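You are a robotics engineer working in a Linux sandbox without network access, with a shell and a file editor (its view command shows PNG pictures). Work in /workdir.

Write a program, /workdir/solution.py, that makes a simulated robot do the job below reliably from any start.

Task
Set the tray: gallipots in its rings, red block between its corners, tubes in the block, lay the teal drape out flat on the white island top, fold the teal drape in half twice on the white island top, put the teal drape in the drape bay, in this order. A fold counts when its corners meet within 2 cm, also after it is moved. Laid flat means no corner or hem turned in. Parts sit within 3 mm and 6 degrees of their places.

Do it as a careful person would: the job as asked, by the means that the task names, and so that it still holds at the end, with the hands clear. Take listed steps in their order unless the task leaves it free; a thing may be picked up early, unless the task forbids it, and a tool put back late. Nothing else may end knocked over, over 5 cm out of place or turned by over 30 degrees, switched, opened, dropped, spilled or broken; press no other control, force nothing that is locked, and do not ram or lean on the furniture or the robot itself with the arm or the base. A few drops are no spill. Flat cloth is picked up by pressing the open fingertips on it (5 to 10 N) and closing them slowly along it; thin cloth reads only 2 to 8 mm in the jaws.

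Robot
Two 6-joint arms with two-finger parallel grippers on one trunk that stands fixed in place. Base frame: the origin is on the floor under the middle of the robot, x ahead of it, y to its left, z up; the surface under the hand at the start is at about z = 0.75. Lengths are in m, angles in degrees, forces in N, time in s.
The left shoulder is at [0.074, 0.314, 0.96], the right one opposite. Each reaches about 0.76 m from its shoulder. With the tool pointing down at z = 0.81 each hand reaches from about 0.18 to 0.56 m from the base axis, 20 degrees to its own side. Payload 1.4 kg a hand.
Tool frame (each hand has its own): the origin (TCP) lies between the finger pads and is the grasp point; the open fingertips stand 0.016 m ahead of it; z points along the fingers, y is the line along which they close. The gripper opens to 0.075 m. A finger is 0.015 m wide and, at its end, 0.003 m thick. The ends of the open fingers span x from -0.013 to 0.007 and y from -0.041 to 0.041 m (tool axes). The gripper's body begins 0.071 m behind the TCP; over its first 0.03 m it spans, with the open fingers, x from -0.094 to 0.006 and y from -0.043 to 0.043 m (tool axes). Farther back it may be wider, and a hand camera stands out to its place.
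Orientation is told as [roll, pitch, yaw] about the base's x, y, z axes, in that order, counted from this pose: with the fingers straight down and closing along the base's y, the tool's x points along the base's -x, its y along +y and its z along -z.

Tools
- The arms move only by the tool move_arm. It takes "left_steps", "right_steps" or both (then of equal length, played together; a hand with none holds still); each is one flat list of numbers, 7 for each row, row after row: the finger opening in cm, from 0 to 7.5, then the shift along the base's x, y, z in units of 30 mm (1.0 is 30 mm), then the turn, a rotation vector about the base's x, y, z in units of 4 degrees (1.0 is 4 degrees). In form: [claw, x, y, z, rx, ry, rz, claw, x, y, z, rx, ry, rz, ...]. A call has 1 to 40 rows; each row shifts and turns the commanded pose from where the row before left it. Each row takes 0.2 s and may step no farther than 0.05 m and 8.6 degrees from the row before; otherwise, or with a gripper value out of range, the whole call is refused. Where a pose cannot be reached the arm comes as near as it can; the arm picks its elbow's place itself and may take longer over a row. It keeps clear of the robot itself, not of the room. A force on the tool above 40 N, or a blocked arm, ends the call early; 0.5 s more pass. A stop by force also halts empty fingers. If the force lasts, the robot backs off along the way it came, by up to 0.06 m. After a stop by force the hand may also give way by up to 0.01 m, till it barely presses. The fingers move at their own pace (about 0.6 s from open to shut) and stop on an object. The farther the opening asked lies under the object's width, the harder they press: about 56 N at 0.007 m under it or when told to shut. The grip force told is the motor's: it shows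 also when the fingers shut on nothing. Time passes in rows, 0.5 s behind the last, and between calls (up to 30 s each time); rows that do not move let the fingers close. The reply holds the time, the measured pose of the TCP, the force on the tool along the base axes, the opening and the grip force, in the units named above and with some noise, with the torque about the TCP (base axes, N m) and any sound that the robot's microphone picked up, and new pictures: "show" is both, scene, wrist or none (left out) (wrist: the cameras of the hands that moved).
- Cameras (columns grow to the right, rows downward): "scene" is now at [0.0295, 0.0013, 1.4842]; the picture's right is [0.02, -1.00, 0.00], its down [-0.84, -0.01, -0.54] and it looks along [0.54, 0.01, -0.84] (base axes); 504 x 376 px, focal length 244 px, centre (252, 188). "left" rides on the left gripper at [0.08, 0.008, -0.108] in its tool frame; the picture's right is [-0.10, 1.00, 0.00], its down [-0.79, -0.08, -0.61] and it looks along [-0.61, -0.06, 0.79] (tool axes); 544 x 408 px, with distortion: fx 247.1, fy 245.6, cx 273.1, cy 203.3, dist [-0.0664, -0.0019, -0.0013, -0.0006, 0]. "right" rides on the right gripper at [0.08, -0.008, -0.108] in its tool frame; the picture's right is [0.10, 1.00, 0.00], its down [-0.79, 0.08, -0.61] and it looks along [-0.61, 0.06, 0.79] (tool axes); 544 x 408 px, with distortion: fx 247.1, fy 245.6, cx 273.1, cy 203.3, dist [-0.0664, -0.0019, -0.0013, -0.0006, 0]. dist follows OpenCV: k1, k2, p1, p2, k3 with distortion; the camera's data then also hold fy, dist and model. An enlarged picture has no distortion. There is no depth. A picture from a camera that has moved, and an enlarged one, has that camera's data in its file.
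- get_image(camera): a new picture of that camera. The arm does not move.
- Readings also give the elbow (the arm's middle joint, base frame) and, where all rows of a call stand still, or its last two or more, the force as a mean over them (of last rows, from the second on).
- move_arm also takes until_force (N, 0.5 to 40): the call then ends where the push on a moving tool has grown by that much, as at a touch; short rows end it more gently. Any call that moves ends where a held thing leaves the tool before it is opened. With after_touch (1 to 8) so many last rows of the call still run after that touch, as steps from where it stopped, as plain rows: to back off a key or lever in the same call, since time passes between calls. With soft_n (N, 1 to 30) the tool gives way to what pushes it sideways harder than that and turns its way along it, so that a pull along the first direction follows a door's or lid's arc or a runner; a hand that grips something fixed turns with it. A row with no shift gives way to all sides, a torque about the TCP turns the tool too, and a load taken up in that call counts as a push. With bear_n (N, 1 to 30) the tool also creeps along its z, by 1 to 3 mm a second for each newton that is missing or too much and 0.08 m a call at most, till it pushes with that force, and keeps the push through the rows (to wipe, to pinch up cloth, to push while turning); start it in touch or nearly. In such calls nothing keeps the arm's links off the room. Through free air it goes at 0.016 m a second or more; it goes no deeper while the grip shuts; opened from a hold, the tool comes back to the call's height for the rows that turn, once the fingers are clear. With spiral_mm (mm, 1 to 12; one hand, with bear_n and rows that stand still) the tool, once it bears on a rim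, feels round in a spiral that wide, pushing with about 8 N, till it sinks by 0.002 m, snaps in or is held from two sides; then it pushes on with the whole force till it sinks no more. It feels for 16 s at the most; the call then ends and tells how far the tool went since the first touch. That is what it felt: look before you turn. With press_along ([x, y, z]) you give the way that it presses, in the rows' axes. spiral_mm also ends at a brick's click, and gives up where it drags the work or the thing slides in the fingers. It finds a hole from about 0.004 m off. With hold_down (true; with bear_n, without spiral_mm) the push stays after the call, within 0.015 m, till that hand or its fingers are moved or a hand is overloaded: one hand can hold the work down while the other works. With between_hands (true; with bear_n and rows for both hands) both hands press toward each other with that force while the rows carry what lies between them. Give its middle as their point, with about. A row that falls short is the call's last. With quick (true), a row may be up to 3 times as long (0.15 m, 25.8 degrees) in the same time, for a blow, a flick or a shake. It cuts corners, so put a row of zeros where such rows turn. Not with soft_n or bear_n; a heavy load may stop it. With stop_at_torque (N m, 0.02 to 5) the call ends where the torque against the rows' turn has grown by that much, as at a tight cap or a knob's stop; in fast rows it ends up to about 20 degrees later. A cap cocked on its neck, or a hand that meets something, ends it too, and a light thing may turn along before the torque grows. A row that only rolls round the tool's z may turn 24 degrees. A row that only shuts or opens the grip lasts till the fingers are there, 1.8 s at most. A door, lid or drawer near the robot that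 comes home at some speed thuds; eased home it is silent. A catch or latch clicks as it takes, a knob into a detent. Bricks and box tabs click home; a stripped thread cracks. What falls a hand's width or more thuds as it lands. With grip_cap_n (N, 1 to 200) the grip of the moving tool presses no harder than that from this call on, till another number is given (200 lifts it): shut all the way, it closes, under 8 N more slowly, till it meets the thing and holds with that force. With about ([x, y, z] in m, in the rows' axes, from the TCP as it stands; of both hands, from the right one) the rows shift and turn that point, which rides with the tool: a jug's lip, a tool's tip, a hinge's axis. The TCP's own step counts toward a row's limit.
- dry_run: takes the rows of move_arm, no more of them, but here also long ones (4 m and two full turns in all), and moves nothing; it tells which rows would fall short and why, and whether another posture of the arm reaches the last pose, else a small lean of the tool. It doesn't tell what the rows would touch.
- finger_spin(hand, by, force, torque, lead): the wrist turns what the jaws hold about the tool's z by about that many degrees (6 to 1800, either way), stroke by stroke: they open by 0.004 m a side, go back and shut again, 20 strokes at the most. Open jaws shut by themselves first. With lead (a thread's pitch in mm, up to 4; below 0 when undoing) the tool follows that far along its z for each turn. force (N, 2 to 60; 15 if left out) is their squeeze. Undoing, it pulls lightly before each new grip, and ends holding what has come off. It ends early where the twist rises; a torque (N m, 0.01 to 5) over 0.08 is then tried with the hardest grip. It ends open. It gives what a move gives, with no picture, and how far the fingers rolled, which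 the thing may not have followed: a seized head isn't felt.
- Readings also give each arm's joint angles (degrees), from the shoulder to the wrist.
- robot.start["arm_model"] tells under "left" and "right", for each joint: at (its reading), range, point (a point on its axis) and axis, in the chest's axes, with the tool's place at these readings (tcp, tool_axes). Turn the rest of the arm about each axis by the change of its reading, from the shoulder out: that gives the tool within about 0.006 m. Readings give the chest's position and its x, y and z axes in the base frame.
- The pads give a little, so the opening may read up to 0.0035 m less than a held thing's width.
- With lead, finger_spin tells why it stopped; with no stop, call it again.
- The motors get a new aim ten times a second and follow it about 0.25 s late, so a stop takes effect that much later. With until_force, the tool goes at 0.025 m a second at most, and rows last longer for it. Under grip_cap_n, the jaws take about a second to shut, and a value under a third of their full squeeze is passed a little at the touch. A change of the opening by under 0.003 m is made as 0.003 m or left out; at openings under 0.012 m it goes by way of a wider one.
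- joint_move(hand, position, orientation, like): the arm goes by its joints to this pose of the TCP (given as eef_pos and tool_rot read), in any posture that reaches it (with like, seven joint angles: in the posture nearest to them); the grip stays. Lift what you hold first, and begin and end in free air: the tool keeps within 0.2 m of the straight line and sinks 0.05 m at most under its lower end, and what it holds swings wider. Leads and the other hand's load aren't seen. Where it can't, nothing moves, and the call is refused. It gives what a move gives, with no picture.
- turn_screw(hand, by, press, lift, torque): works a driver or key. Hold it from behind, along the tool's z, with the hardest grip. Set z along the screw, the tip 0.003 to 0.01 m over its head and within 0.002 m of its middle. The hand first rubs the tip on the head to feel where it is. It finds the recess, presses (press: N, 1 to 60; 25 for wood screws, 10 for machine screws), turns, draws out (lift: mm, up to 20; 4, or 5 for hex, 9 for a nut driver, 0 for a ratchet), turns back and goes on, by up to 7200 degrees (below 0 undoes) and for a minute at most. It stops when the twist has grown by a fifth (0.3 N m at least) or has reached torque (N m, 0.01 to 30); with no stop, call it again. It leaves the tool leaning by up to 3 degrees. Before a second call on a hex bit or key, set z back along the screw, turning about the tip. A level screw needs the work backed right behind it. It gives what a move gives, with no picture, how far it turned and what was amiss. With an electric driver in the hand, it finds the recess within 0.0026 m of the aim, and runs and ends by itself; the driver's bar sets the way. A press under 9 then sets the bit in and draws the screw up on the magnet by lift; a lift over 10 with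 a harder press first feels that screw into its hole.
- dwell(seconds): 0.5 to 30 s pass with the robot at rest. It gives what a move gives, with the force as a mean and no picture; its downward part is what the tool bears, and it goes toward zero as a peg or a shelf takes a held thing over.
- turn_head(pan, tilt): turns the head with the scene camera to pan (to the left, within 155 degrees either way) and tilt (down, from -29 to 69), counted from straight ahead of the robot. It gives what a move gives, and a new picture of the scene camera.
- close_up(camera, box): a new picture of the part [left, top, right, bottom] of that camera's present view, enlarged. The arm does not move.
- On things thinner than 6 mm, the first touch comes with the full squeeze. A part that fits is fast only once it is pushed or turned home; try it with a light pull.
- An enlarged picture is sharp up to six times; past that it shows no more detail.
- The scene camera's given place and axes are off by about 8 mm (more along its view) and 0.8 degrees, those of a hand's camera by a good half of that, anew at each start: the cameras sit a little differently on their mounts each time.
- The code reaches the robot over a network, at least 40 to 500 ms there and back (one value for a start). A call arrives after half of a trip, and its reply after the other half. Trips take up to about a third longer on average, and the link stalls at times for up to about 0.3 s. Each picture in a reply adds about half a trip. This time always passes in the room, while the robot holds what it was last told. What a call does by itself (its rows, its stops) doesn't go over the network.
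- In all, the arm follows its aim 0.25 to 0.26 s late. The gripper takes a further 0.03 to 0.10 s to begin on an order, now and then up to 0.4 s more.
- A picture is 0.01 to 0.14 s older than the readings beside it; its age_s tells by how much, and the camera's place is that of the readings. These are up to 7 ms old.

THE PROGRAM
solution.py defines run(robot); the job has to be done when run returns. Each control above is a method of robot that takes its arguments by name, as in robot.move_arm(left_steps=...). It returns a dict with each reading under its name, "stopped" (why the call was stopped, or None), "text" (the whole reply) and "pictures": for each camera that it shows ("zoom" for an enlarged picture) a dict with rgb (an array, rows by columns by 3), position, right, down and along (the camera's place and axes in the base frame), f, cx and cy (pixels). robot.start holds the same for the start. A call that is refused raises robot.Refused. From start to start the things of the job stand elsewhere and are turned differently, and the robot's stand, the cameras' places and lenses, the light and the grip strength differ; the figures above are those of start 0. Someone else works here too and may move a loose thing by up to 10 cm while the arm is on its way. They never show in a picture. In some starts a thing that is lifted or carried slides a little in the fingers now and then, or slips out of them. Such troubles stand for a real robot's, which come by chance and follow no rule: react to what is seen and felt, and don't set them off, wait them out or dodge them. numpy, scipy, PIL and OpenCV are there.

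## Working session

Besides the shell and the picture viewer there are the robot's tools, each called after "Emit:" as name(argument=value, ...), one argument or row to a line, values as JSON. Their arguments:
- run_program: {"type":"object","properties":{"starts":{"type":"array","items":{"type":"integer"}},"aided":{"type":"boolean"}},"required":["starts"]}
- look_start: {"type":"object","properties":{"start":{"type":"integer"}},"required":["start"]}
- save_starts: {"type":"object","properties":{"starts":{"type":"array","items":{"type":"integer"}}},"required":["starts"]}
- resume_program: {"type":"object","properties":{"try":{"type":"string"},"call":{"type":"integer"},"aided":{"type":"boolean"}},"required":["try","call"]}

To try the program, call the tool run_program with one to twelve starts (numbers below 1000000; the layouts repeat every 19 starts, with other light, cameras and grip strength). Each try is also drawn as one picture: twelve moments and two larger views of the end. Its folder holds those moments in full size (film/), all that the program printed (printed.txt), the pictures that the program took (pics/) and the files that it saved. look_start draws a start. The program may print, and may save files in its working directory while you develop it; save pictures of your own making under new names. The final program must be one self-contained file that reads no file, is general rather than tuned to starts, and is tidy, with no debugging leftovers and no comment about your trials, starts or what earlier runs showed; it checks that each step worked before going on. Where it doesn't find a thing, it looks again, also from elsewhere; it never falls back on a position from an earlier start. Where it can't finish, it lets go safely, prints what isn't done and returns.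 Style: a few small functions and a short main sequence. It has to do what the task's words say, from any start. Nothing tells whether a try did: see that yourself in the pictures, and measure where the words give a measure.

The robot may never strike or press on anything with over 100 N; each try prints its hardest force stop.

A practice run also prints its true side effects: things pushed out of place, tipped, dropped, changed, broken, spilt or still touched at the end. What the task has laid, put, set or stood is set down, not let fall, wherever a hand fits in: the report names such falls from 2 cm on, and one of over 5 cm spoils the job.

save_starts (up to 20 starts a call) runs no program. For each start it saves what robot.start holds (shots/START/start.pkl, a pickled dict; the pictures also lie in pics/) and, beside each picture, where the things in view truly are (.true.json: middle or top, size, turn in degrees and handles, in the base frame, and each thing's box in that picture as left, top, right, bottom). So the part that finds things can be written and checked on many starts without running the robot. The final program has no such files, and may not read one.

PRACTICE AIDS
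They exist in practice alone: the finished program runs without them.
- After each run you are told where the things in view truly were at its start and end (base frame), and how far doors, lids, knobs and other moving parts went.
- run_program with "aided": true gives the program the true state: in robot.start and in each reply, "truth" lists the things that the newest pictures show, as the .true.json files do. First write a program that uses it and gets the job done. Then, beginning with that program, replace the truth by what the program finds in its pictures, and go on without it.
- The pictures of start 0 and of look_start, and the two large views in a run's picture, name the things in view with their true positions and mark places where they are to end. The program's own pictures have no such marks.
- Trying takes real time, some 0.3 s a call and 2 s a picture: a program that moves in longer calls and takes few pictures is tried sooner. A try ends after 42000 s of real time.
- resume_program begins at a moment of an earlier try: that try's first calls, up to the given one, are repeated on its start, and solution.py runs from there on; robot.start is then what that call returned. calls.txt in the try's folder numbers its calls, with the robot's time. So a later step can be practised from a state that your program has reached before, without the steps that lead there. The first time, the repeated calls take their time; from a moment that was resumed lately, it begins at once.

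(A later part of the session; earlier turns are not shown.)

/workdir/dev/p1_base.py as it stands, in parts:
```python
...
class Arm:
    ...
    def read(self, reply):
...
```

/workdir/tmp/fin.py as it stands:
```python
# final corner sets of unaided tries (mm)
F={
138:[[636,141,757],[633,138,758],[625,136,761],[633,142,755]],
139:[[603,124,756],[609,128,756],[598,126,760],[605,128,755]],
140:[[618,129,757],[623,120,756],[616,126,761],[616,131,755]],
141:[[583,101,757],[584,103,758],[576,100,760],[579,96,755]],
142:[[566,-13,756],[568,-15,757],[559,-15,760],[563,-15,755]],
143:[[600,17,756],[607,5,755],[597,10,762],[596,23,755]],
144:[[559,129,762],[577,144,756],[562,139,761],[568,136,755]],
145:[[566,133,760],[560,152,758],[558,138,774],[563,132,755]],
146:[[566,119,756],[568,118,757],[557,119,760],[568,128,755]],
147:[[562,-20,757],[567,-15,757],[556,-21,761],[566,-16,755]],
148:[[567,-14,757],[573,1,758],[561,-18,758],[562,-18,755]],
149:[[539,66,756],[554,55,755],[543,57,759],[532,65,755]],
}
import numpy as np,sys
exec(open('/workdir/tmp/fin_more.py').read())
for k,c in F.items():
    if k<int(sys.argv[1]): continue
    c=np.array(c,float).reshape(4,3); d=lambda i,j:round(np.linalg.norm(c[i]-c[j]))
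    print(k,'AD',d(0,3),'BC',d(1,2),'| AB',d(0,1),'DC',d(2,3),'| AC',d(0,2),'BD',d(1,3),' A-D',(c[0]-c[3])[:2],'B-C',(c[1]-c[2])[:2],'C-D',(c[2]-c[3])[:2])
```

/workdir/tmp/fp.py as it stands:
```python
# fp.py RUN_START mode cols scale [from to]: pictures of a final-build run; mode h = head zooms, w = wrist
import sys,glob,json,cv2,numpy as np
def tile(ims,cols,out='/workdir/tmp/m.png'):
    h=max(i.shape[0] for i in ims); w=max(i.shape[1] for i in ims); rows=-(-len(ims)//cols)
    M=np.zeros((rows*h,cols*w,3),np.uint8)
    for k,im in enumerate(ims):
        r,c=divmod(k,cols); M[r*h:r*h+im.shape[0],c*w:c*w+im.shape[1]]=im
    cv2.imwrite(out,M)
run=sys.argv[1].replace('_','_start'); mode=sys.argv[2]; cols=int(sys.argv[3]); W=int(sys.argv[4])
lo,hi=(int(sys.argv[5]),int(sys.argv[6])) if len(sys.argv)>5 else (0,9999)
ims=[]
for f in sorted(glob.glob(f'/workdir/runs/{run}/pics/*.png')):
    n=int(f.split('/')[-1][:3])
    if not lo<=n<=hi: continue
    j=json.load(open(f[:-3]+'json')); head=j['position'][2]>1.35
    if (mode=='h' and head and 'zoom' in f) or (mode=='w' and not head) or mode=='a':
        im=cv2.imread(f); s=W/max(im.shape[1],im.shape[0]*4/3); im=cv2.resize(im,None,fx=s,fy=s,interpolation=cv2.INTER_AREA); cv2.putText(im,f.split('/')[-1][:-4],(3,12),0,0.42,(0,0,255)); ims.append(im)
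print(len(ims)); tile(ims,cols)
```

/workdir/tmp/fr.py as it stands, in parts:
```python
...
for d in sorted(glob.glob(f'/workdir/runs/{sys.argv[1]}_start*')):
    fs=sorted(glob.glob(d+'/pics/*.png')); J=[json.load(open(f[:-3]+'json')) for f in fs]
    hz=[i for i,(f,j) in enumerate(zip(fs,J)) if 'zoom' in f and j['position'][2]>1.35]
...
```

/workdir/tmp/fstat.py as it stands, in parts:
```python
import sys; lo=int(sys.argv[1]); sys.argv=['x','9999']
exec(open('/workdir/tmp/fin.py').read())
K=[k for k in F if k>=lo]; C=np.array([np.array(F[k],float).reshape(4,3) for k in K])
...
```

View /workdir/tmp/m.png

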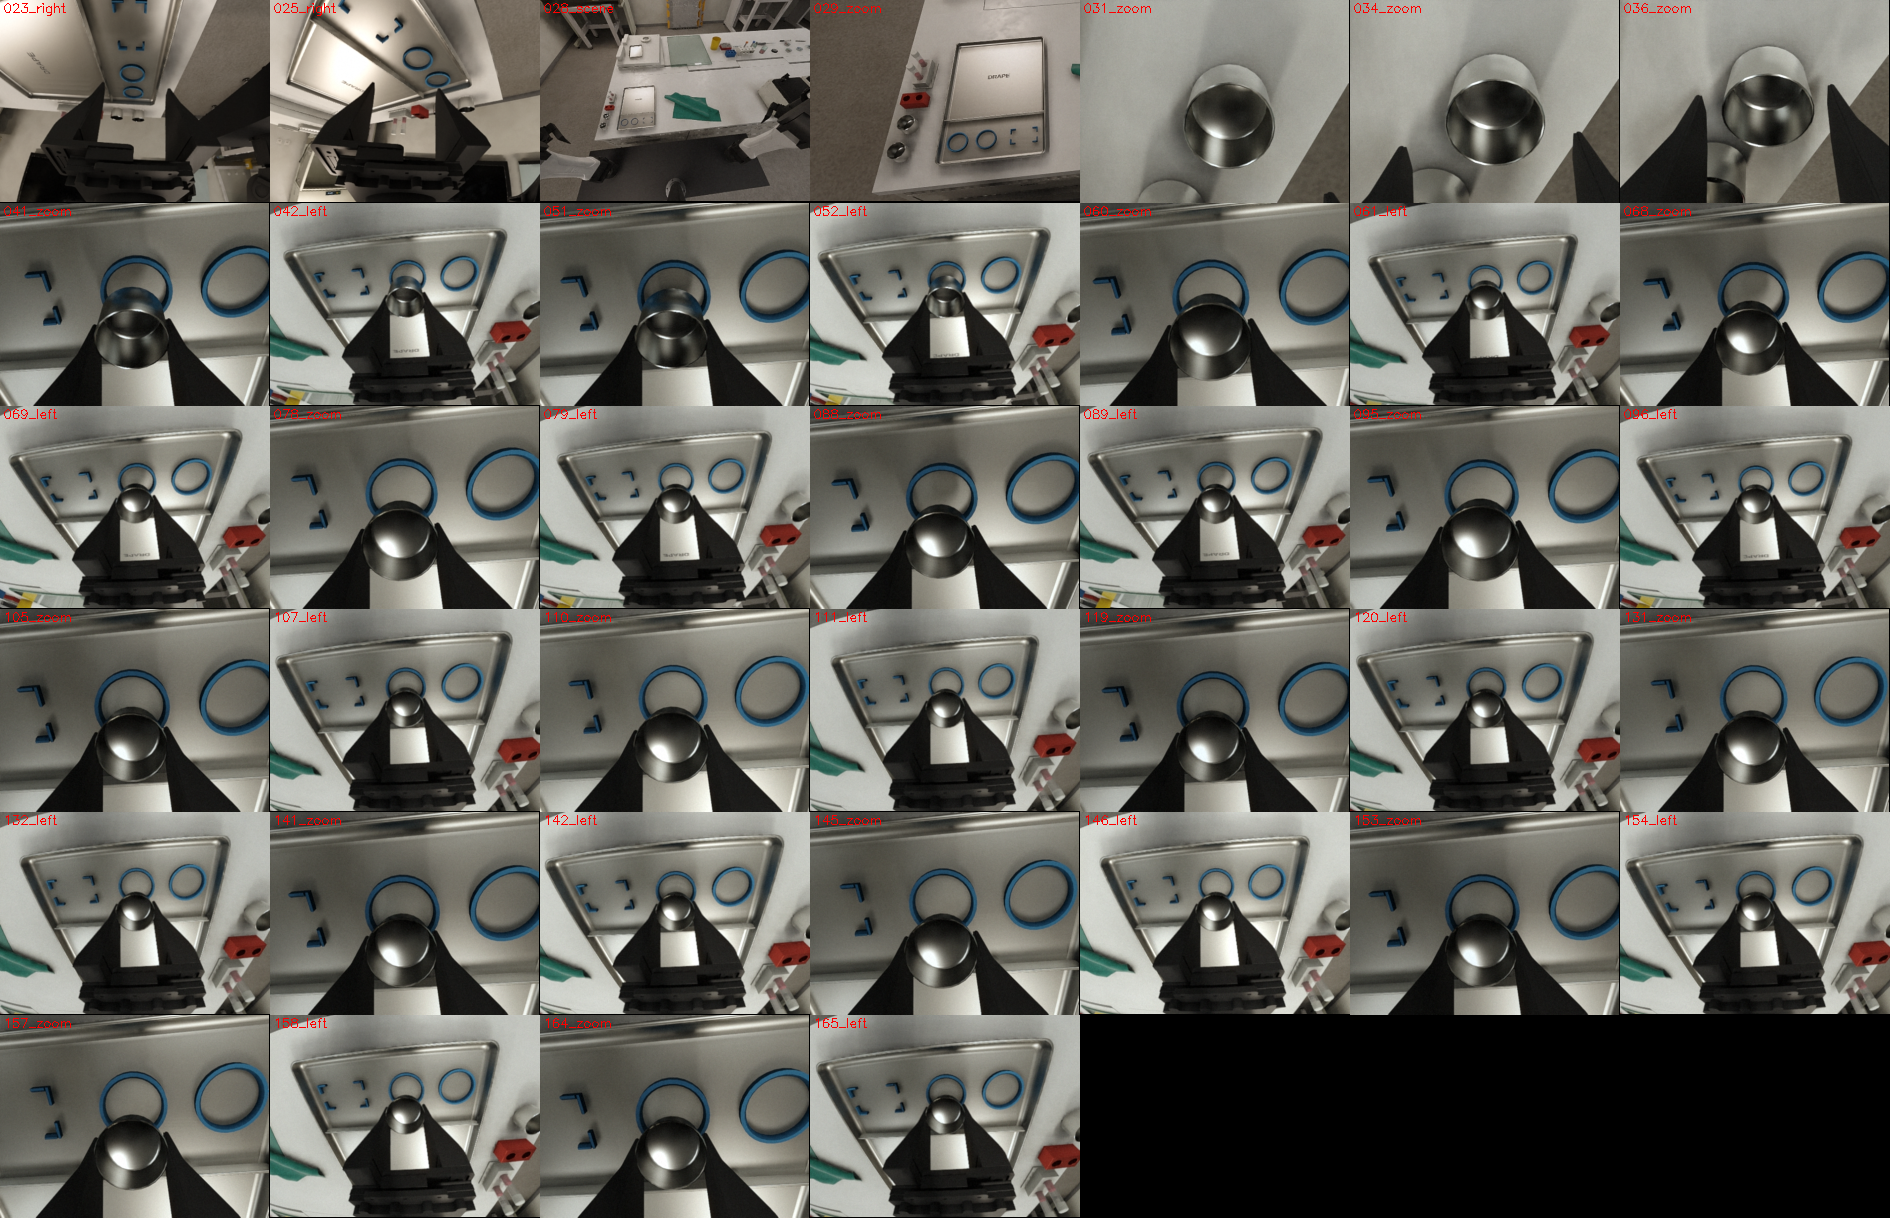

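```bash
cd /workdir && n=$(ls runs/175_start269/pics | grep png | tail -1 | cut -c1-3); python3 tmp/fp.py 175_269 a 6 315 $((10#$n-118)) 999
```

```text
39
```

View /workdir/tmp/m.png

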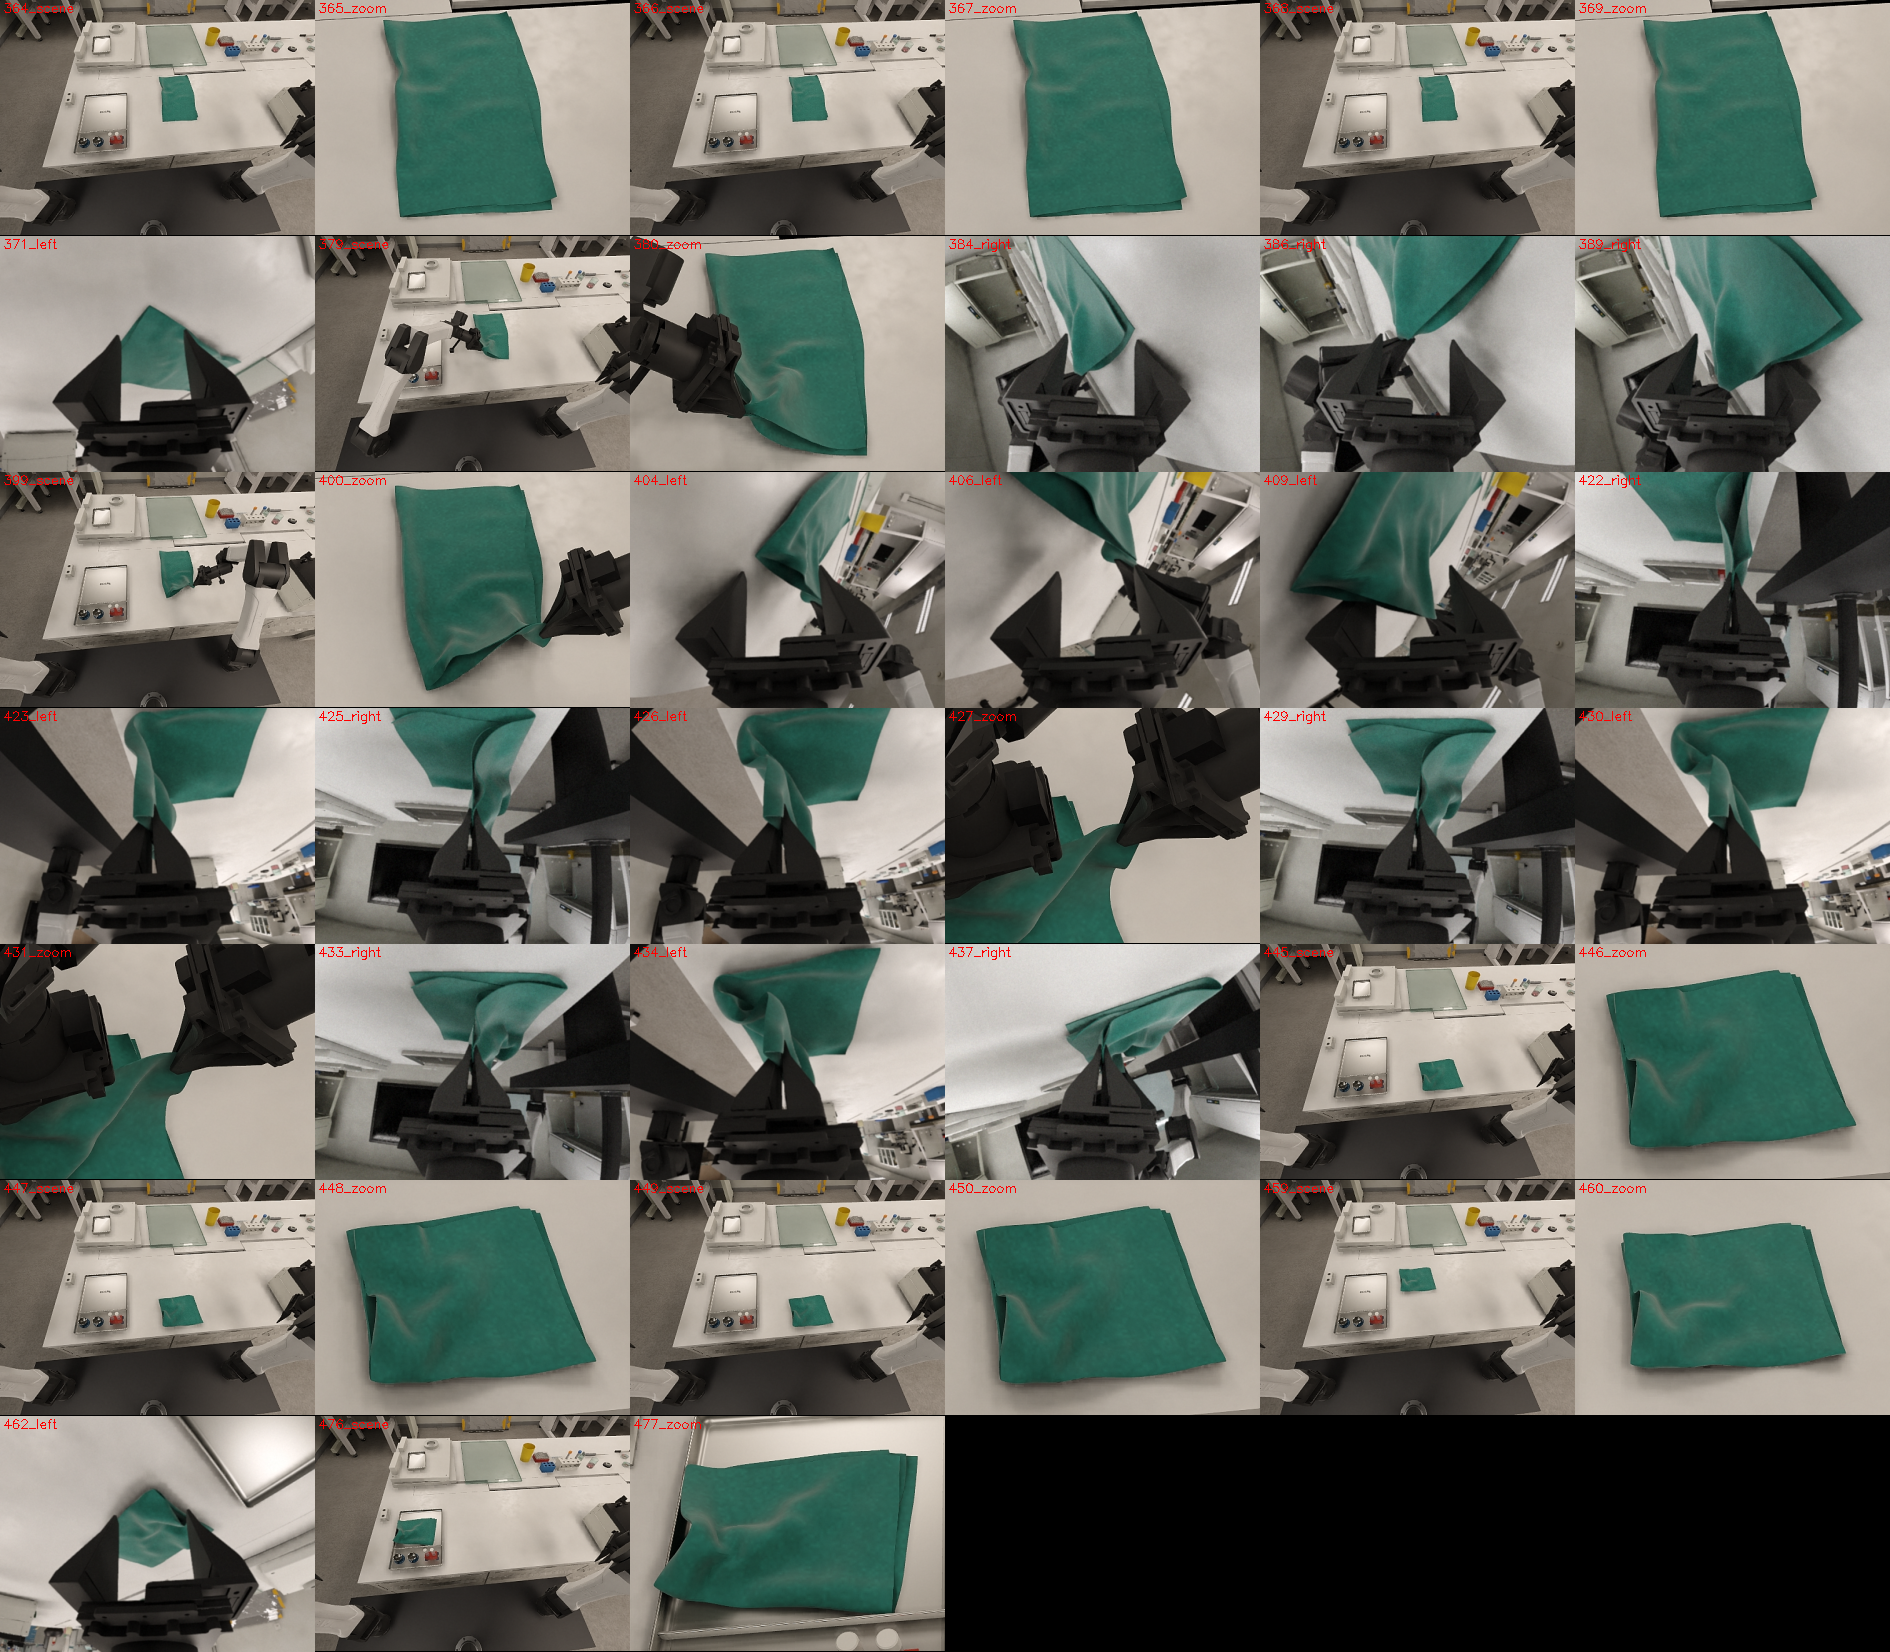

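```bash
cd /workdir && cat tmp/fs.py; cat > tmp/fq.py <<'E'
import sys,glob,json,cv2,numpy as np
mode=sys.argv[1]; sys.argv=['x','9999']; exec(open('/workdir/tmp/fin.py').read())
rows=[]
for d in sorted(glob.glob('/workdir/runs/17[45]_start*')):
    k=int(d.split('start')[1])
    if k not in F: continue
    c=np.array(F[k],float).reshape(4,3); e=(c[1]+c[2]-c[0]-c[3])/2
    fs=sorted(glob.glob(d+'/pics/*.png')); kinds=[f.split('_')[-1][:-4] for f in fs]; s=''.join(x[0] for x in kinds)
    j=s.rfind('szlll'); i=s.rfind('szrrr',0,j); g=s.rfind('szl',0,i); z=s.find('rlz',j)
    pick=dict(strip=g+1,under=i+4,held=j+1,land=z+2,land2=z+5,lunder=j+4,side=s.find('sz',z)-1,lift=i+1)[mode]
    im=cv2.imread(fs[pick]); h,w=im.shape[:2]
    if mode=='strip': im=im[h//2:,w//4:w*7//8]
    im=cv2.resize(im,(315,236),interpolation=cv2.INTER_AREA); im=(255*(im/255.)**0.7).astype(np.uint8)
    cv2.putText(im,f'{k} e={e[0]:.0f},{e[1]:.0f} BC={c[1,0]-c[2,0]:.0f},{c[1,1]-c[2,1]:.0f}',(3,14),0,0.5,(0,0,255)); rows.append((e[1],im))
ims=[im for _,im in sorted(rows,key=lambda r:r[0])]; ims+=[ims[0]*0]*(-len(ims)%6)
cv2.imwrite('/workdir/tmp/m.png',np.vstack([np.hstack(ims[i:i+6]) for i in range(0,len(ims),6)]))
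E
python3 tmp/fq.py strip
```

```text
# fs.py RUN: top-down views (1 px = 1 mm, grid 20 mm) of the packet after fold 2 and in the bay, final-build runs
exec(open('/workdir/tmp/dev.py').read())
import json
def log(*a): pass
ims=[]
for d in sorted(glob.glob(f'/workdir/runs/{sys.argv[1]}_start*')):
    if 'Stopped' in open(d+'/printed.txt').read(): continue
    L=[f for f in sorted(glob.glob(d+'/pics/*zoom.png')) if json.load(open(f[:-3]+'json'))['position'][2]>1.35]
    for f in (L[-3],L[-1]):
        j=json.load(open(f[:-3]+'json')); j['rgb']=cv2.imread(f)[...,::-1]
        v=View(j,lambda c:c,colour_cast(j['rgb'])); p=v.on_level(pixels_of(teal_mask(v)),.758); c=four_corners(p); m=c.mean(0)
        w=unit(c[2]-c[1]+c[3]-c[0]); a=np.cross(UP,w); t=np.arange(140,-140,-1)/1000
        im=np.clip(v.sample(v.rgb,m+t[:,None,None]*w+t[None,:,None]*a)[...,::-1]*1.35,0,255).astype(np.uint8).copy()
        cv2.putText(im,d[-3:],(230,275),0,0.5,(0,0,255)); cv2.line(im,(5,5),(25,5),(0,0,255)); cv2.line(im,(5,5),(5,25),(0,0,255)); ims.append(im)
tile(ims,6)
```

View /workdir/tmp/m.png

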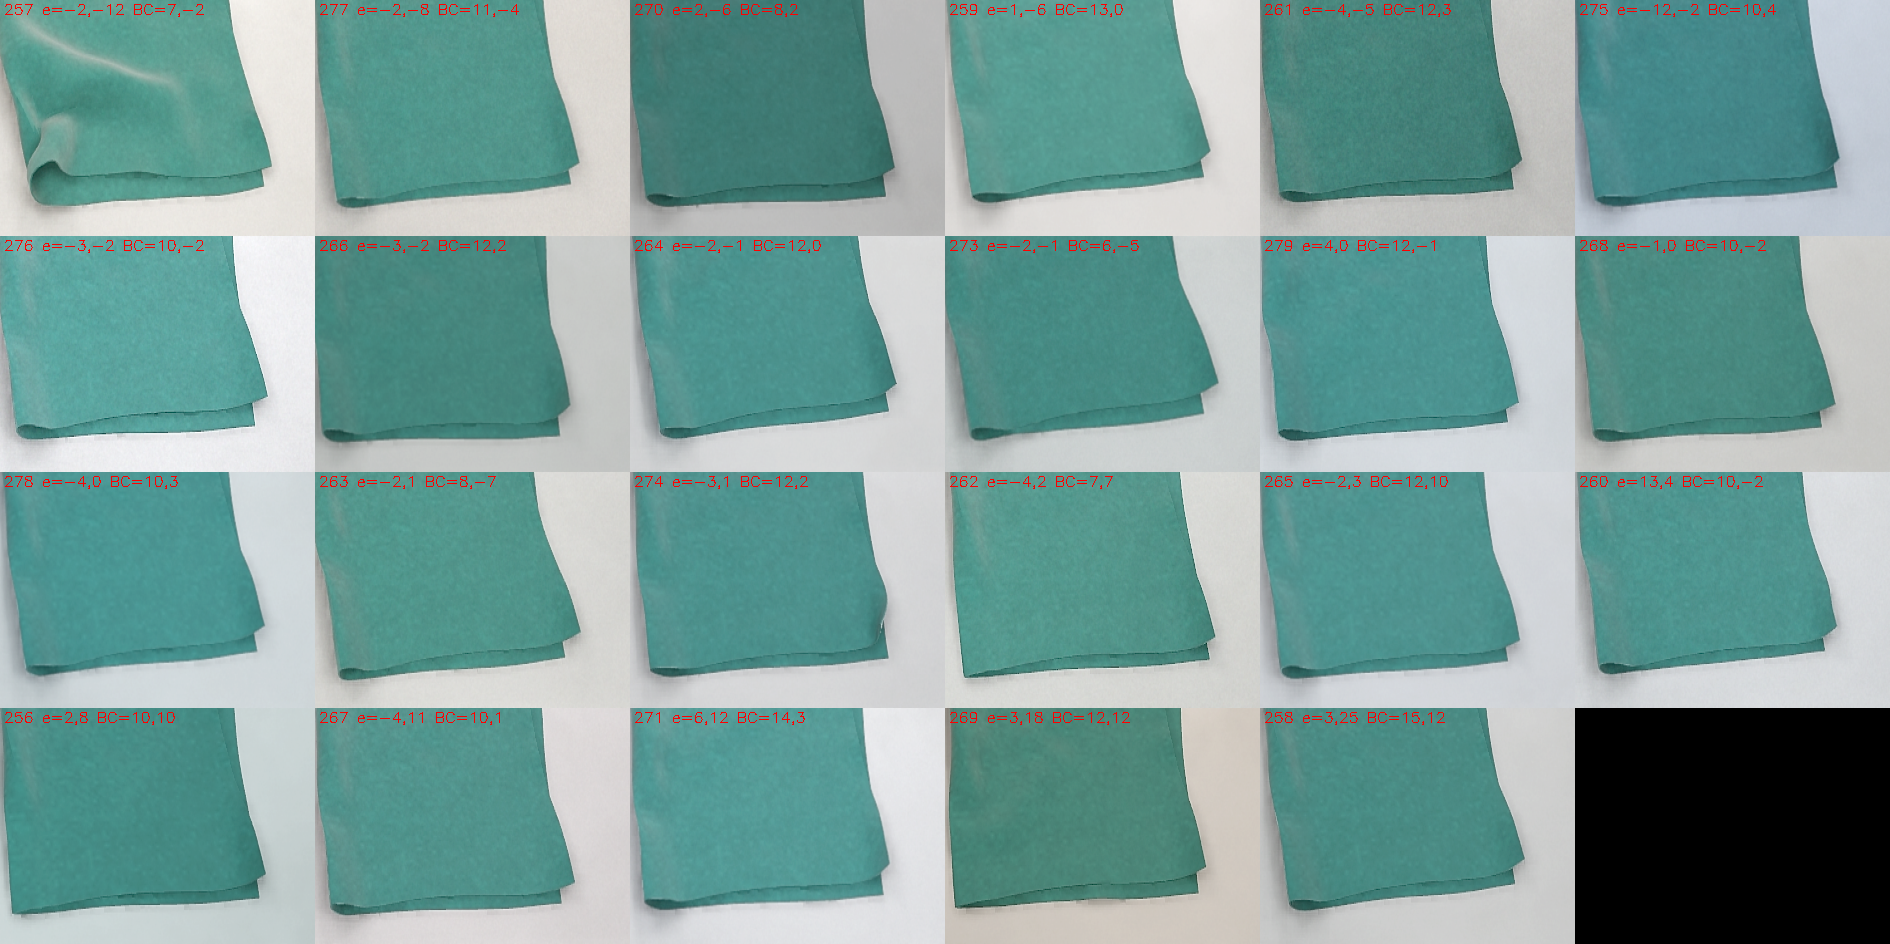

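```bash
cd /workdir && python3 tmp/fq.py land2 && cp tmp/m.png tmp/m2.png && python3 tmp/fq.py held
```

```text
(no output)
```

View /workdir/tmp/m2.png

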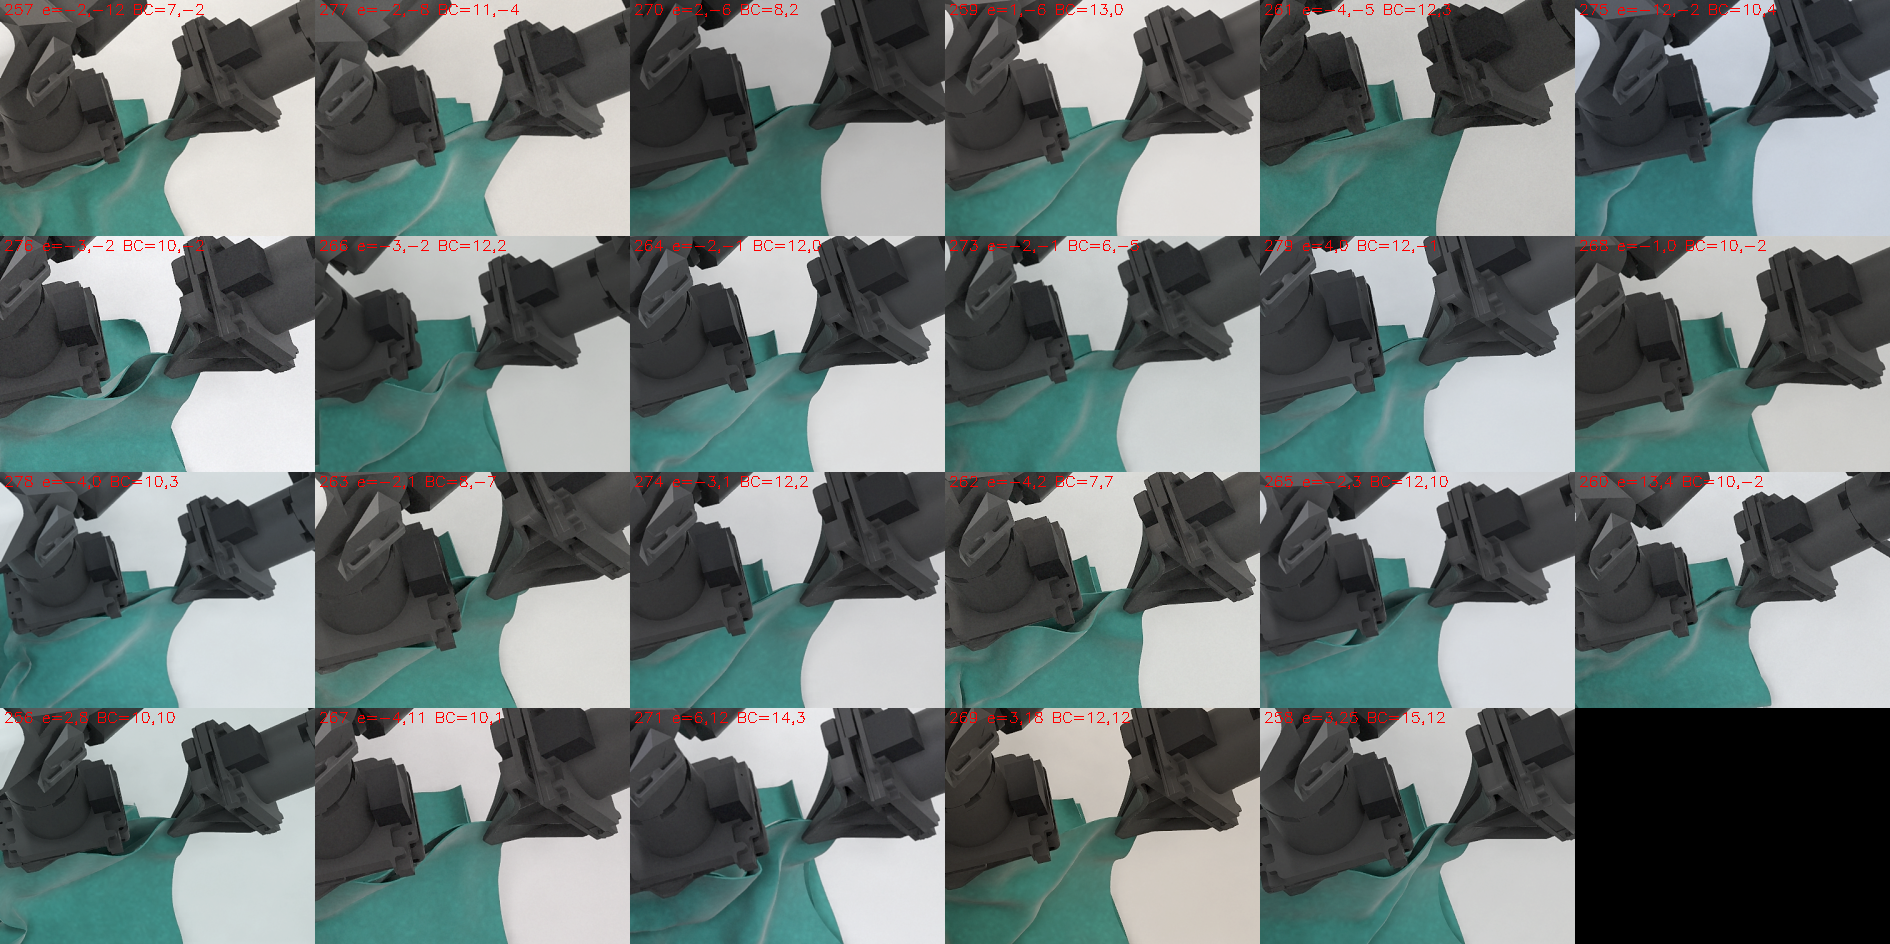

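View /workdir/tmp/m.png

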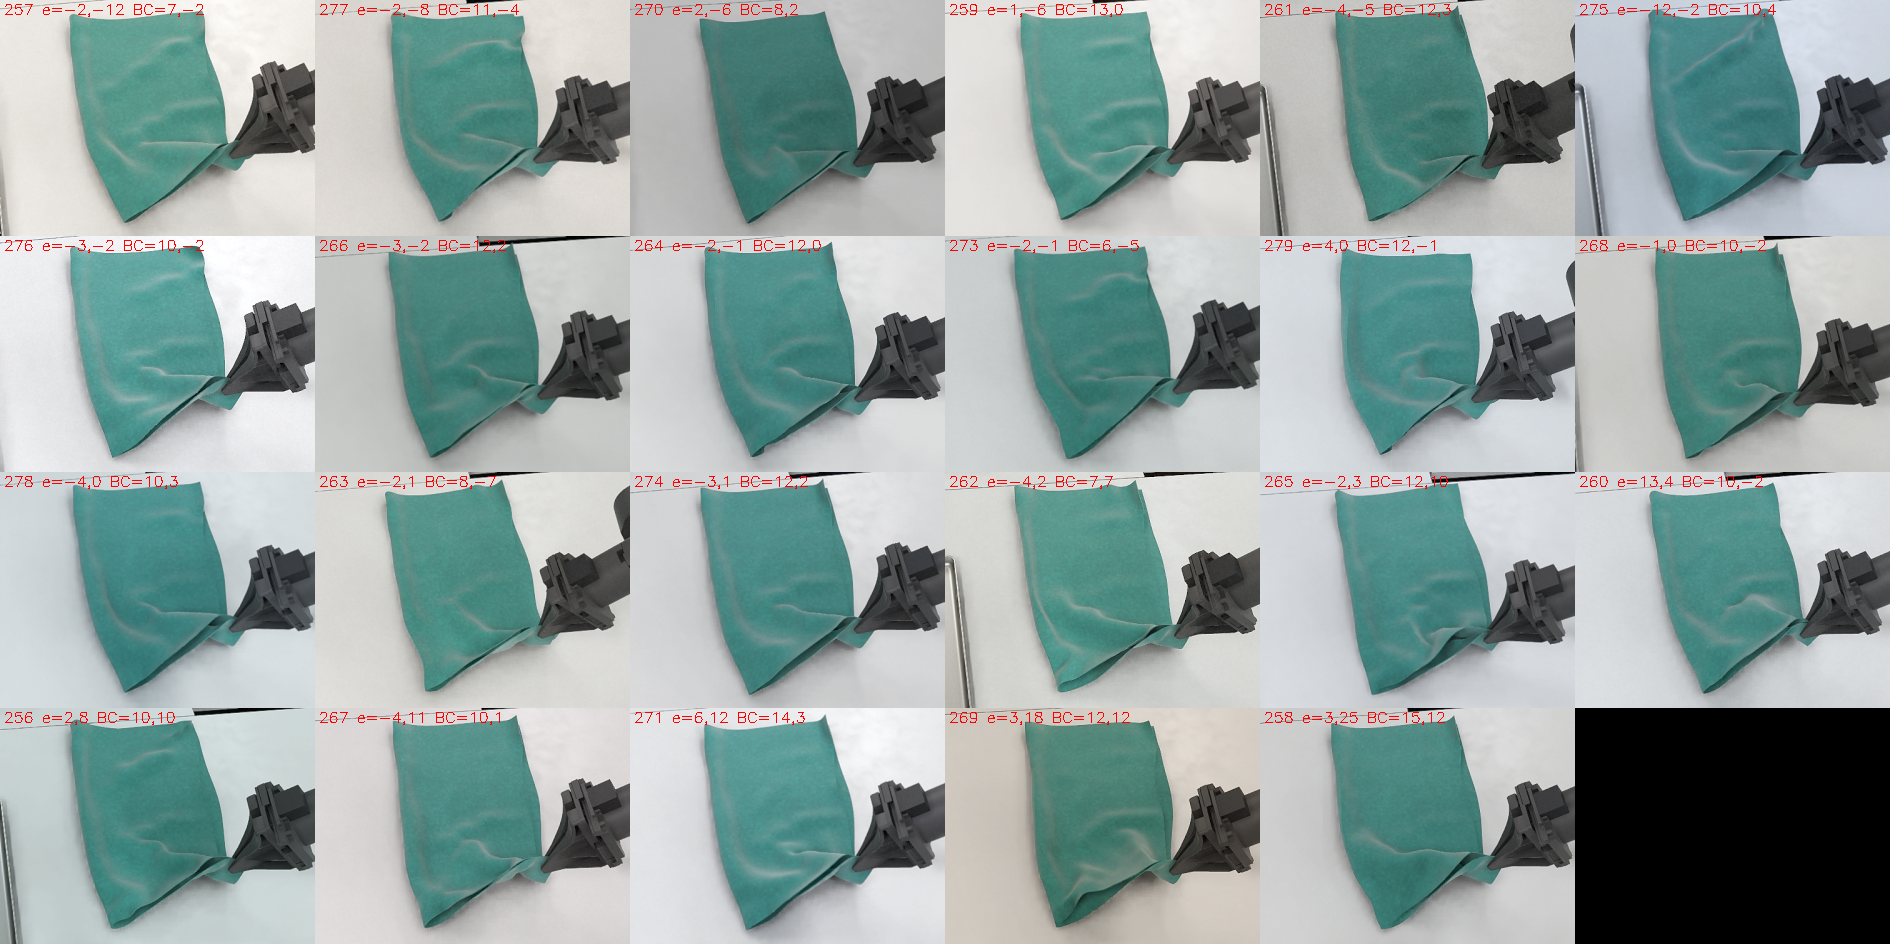

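```bash
cd /workdir; grep -l PEEKG runs/*/log.txt | cut -d/ -f2 | cut -d_ -f1 | uniq -c; grep -l "overhang\|PEEKG" tmp/*.py; cat tmp/dev.py; grep "NOTE\|PEEKG" $(grep -l "NOTE mark" runs/*/log.txt | tail -1) | tail -32 | cut -c1-220
```

```text
      1 123
      1 124
     11 138
      1 139
     12 140
      1 141
      1 142
      1 143
     12 144
      1 147
     11 148
      1 149
      1 152
     12 156
     10 157
     12 160
     11 161
     12 162
     12 164
     11 166
tmp/final_b.py
tmp/final_c.py
tmp/final_d.py
tmp/final_e.py
tmp/final_f.py
tmp/final_g.py
tmp/final_h.py
tmp/p5_w34.py
tmp/p5_w35.py
tmp/p5_w36.py
tmp/p5_w37.py
tmp/p5_w38.py
tmp/p5_w39a.py
tmp/t59.py
tmp/u5.py
tmp/x1.py
tmp/x3.py
tmp/x6.py
tmp/x6b.py
tmp/y4.py
tmp/y5.py
tmp/z1.py
tmp/z10.py
tmp/z12.py
tmp/z13.py
tmp/z14.py
tmp/z15.py
tmp/z17.py
tmp/z2.py
tmp/z3.py
tmp/z4.py
tmp/z7.py
import sys,glob,pickle,numpy as np,cv2
np.set_printoptions(precision=4,suppress=True,linewidth=200)
src=''.join(open(f).read() for f in sorted(glob.glob('/workdir/dev/p[0-9]_*.py')))
exec(compile(src,'sol','exec'),globals())
def lv(run,n,true=True):
    d=pickle.load(open(f'/workdir/runs/{run}/view_{n:03d}.pkl','rb'))
    v=View(d['picture'],lambda c:d['pose'],d.get('cast',np.ones(3))); v.d=d
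    return v
def bgr(v): return np.clip(v.rgb[...,::-1],0,255).astype(np.uint8).copy()
def tile(ims,cols,out='/workdir/tmp/m.png'):
    h=max(i.shape[0] for i in ims); w=max(i.shape[1] for i in ims); rows=-(-len(ims)//cols)
    M=np.zeros((rows*h,cols*w,3),np.uint8)
    for k,im in enumerate(ims):
        if im.ndim==2: im=np.dstack([im]*3)
        r,c=divmod(k,cols); M[r*h:r*h+im.shape[0],c*w:c*w+im.shape[1]]=im
    cv2.imwrite(out,M)
def dots(im,px,col=(0,0,255),sc=1,r=0):
    for p in np.reshape(px,(-1,2)):
        q=(p+0.5)*sc-0.5
        if r: cv2.circle(im,(int(round(q[0])),int(round(q[1]))),r,col,1)
        elif 0<=round(q[1])<im.shape[0] and 0<=round(q[0])<im.shape[1]: im[int(round(q[1])),int(round(q[0]))]=col
    return im

def mkarm(d):
    d=dict(obstacles=np.zeros((0,4)))|d
    a=Arm.__new__(Arm); a.__dict__.update(d); return a
def arm_of(v): return mkarm(v.d['state'][0 if v.d['side']=='left' else 1])
def views(run): return sorted(int(f.split('_')[-1][:-4]) for f in glob.glob(f'/workdir/runs/{run}/view_*.pkl'))
NOTE trace in [144, 44, 42] (36, 54)
NOTE key hem 8
NOTE key traced l 0.0023
NOTE t [[-6, 2, 17], [2, -5, -5]] max 18
NOTE key reach [36, 188, 114]
NOTE key felt l -4
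NOTE key felt r -4
NOTE free right None
NOTE free left None
NOTE free right None
NOTE free left ([-12, 4], [28, 184])
PEEKG 205
NOTE mark [438, -330] overhang 23
NOTE free right ([-8, 0], [-4, -12])
NOTE free left ([1, 2], [29, 186])
PEEKG 209
NOTE mark [437, -330] overhang 23
NOTE free right ([1, -2], [-3, -14])
NOTE free left ([0, -1], [30, 186])
NOTE key home -1 bias [0, 2] off [1, 3, 2]
NOTE release [([404, -167, 771], 'took', [14, 36], 'z', [0.06, -0.43, -0.9], 'y', [0.99, -0.1, 0.11]), ([409, -304, 769], 'took', [14, 23], 'z', [-0.23, 0.71, -0.67], 'y', [-0.91, 0.1, 0.41])]
NOTE size [ 6.  1. -9. -2.] 10
NOTE fold_again [[-5, -9, 0], [-2, -8, 1], [-6, -3, 5]] max 10
NOTE key p [[-5, -9, 0], [-2, -8, 1], [-6, -3, 5]] max 10
NOTE key s [[-5, -10, 0], [-1, -9, 1], [-6, -3, 5]] max 11
NOTE key gather l 0.003 lean 36 [17. 13.]
NOTE key h [[-5, -9, 0], [-2, -8, 1], [-6, -3, 6]] max 10
NOTE key c [[-3, -10, 0], [0, -8, 1], [-9, -5, 5]] max 11
NOTE release [([419, 173, 767], 'took', [15, 15], 'z', [0.24, -0.32, -0.92], 'y', [0.81, 0.58, 0.0])]
NOTE key bay [-112, -102] [96, 118]
NOTE key b [[-3, -9, 0], [0, -7, 1], [-10, -4, 5]] max 11
NOTE stow [[-3, -9, 0], [0, -7, 1], [-10, -4, 5]] max 11
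```

```bash
cd /workdir && cmp solution.py tmp/final_h.py && wc -l solution.py && cat f.sh b.sh && cat dev/e51.py && cat tmp/edit.py
```

```text
2073 solution.py
#!/bin/bash
# final build: parts without the development hooks
cd /workdir; python3 - <<'PY'
import re,glob
s=''.join(open(f).read() for f in sorted(glob.glob('dev/p[0-9]_*.py')))
s=re.sub(r'^ *log\(.*\n','',s,flags=re.M)
s=re.sub(r"\bV\('\w+', ((?:[^()]|\([^()]*\))*)\)",r'\1',s)
s=re.sub(r'\n{4,}','\n\n\n',s)
open('solution.py','w').write(s)
PY
python3 -m py_compile solution.py && python3 tmp/undef.py solution.py x; wc solution.py
#!/bin/bash
# development build: parts + debug hooks + experiment
cd /workdir; cat dev/p[0-9]_*.py dev/dbg.py "$@" > solution.py; python3 -m py_compile solution.py && python3 tmp/undef.py solution.py && date
def tubes(): return [(mm(t['centre']),t['tilt']) for t in TRUTH['flushing tube']]
_bring=bring; DROPPED=[]
def bring(rig,arm,part,held,tray,place):
    if part is TUBE and tuple(place) not in DROPPED:
        DROPPED.append(tuple(place)); f=np.random.uniform(0.15,0.9)
        p=arm.point; q=placed(tray,place); bearing=arm.bearing
        end=shifted(arm.pose,level((q-p)*f,0.015),UP*np.radians(-55)*f)
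        rig.move({arm:[end]},speed=0.12); rig.grip([arm],0.03); rig.move({arm:[shifted(end,UP*0.04)]},speed=0.2)
        rig.look(arm); log('NOTE key DROP',round(f,2),tubes()); raise Slipped('test')
    return _bring(rig,arm,part,held,tray,place)
_lay=lay_in_bay
def lay_in_bay(rig,arm,tray,lying):
    log('NOTE key fallen',_N[0],mm(lying[:2,3]),round(heading(lying[:3,0])),tubes()); return _lay(rig,arm,tray,lying)
JOB[:]=JOB[:1]
def edit(p,pairs):
    import glob
    p,=glob.glob(f'/workdir/dev/{p}_*.py'); s=open(p).read()
    for a,b in pairs:
        assert s.count(a)==1,a
        s=s.replace(a,b)
    open(p,'w').write(s)
```

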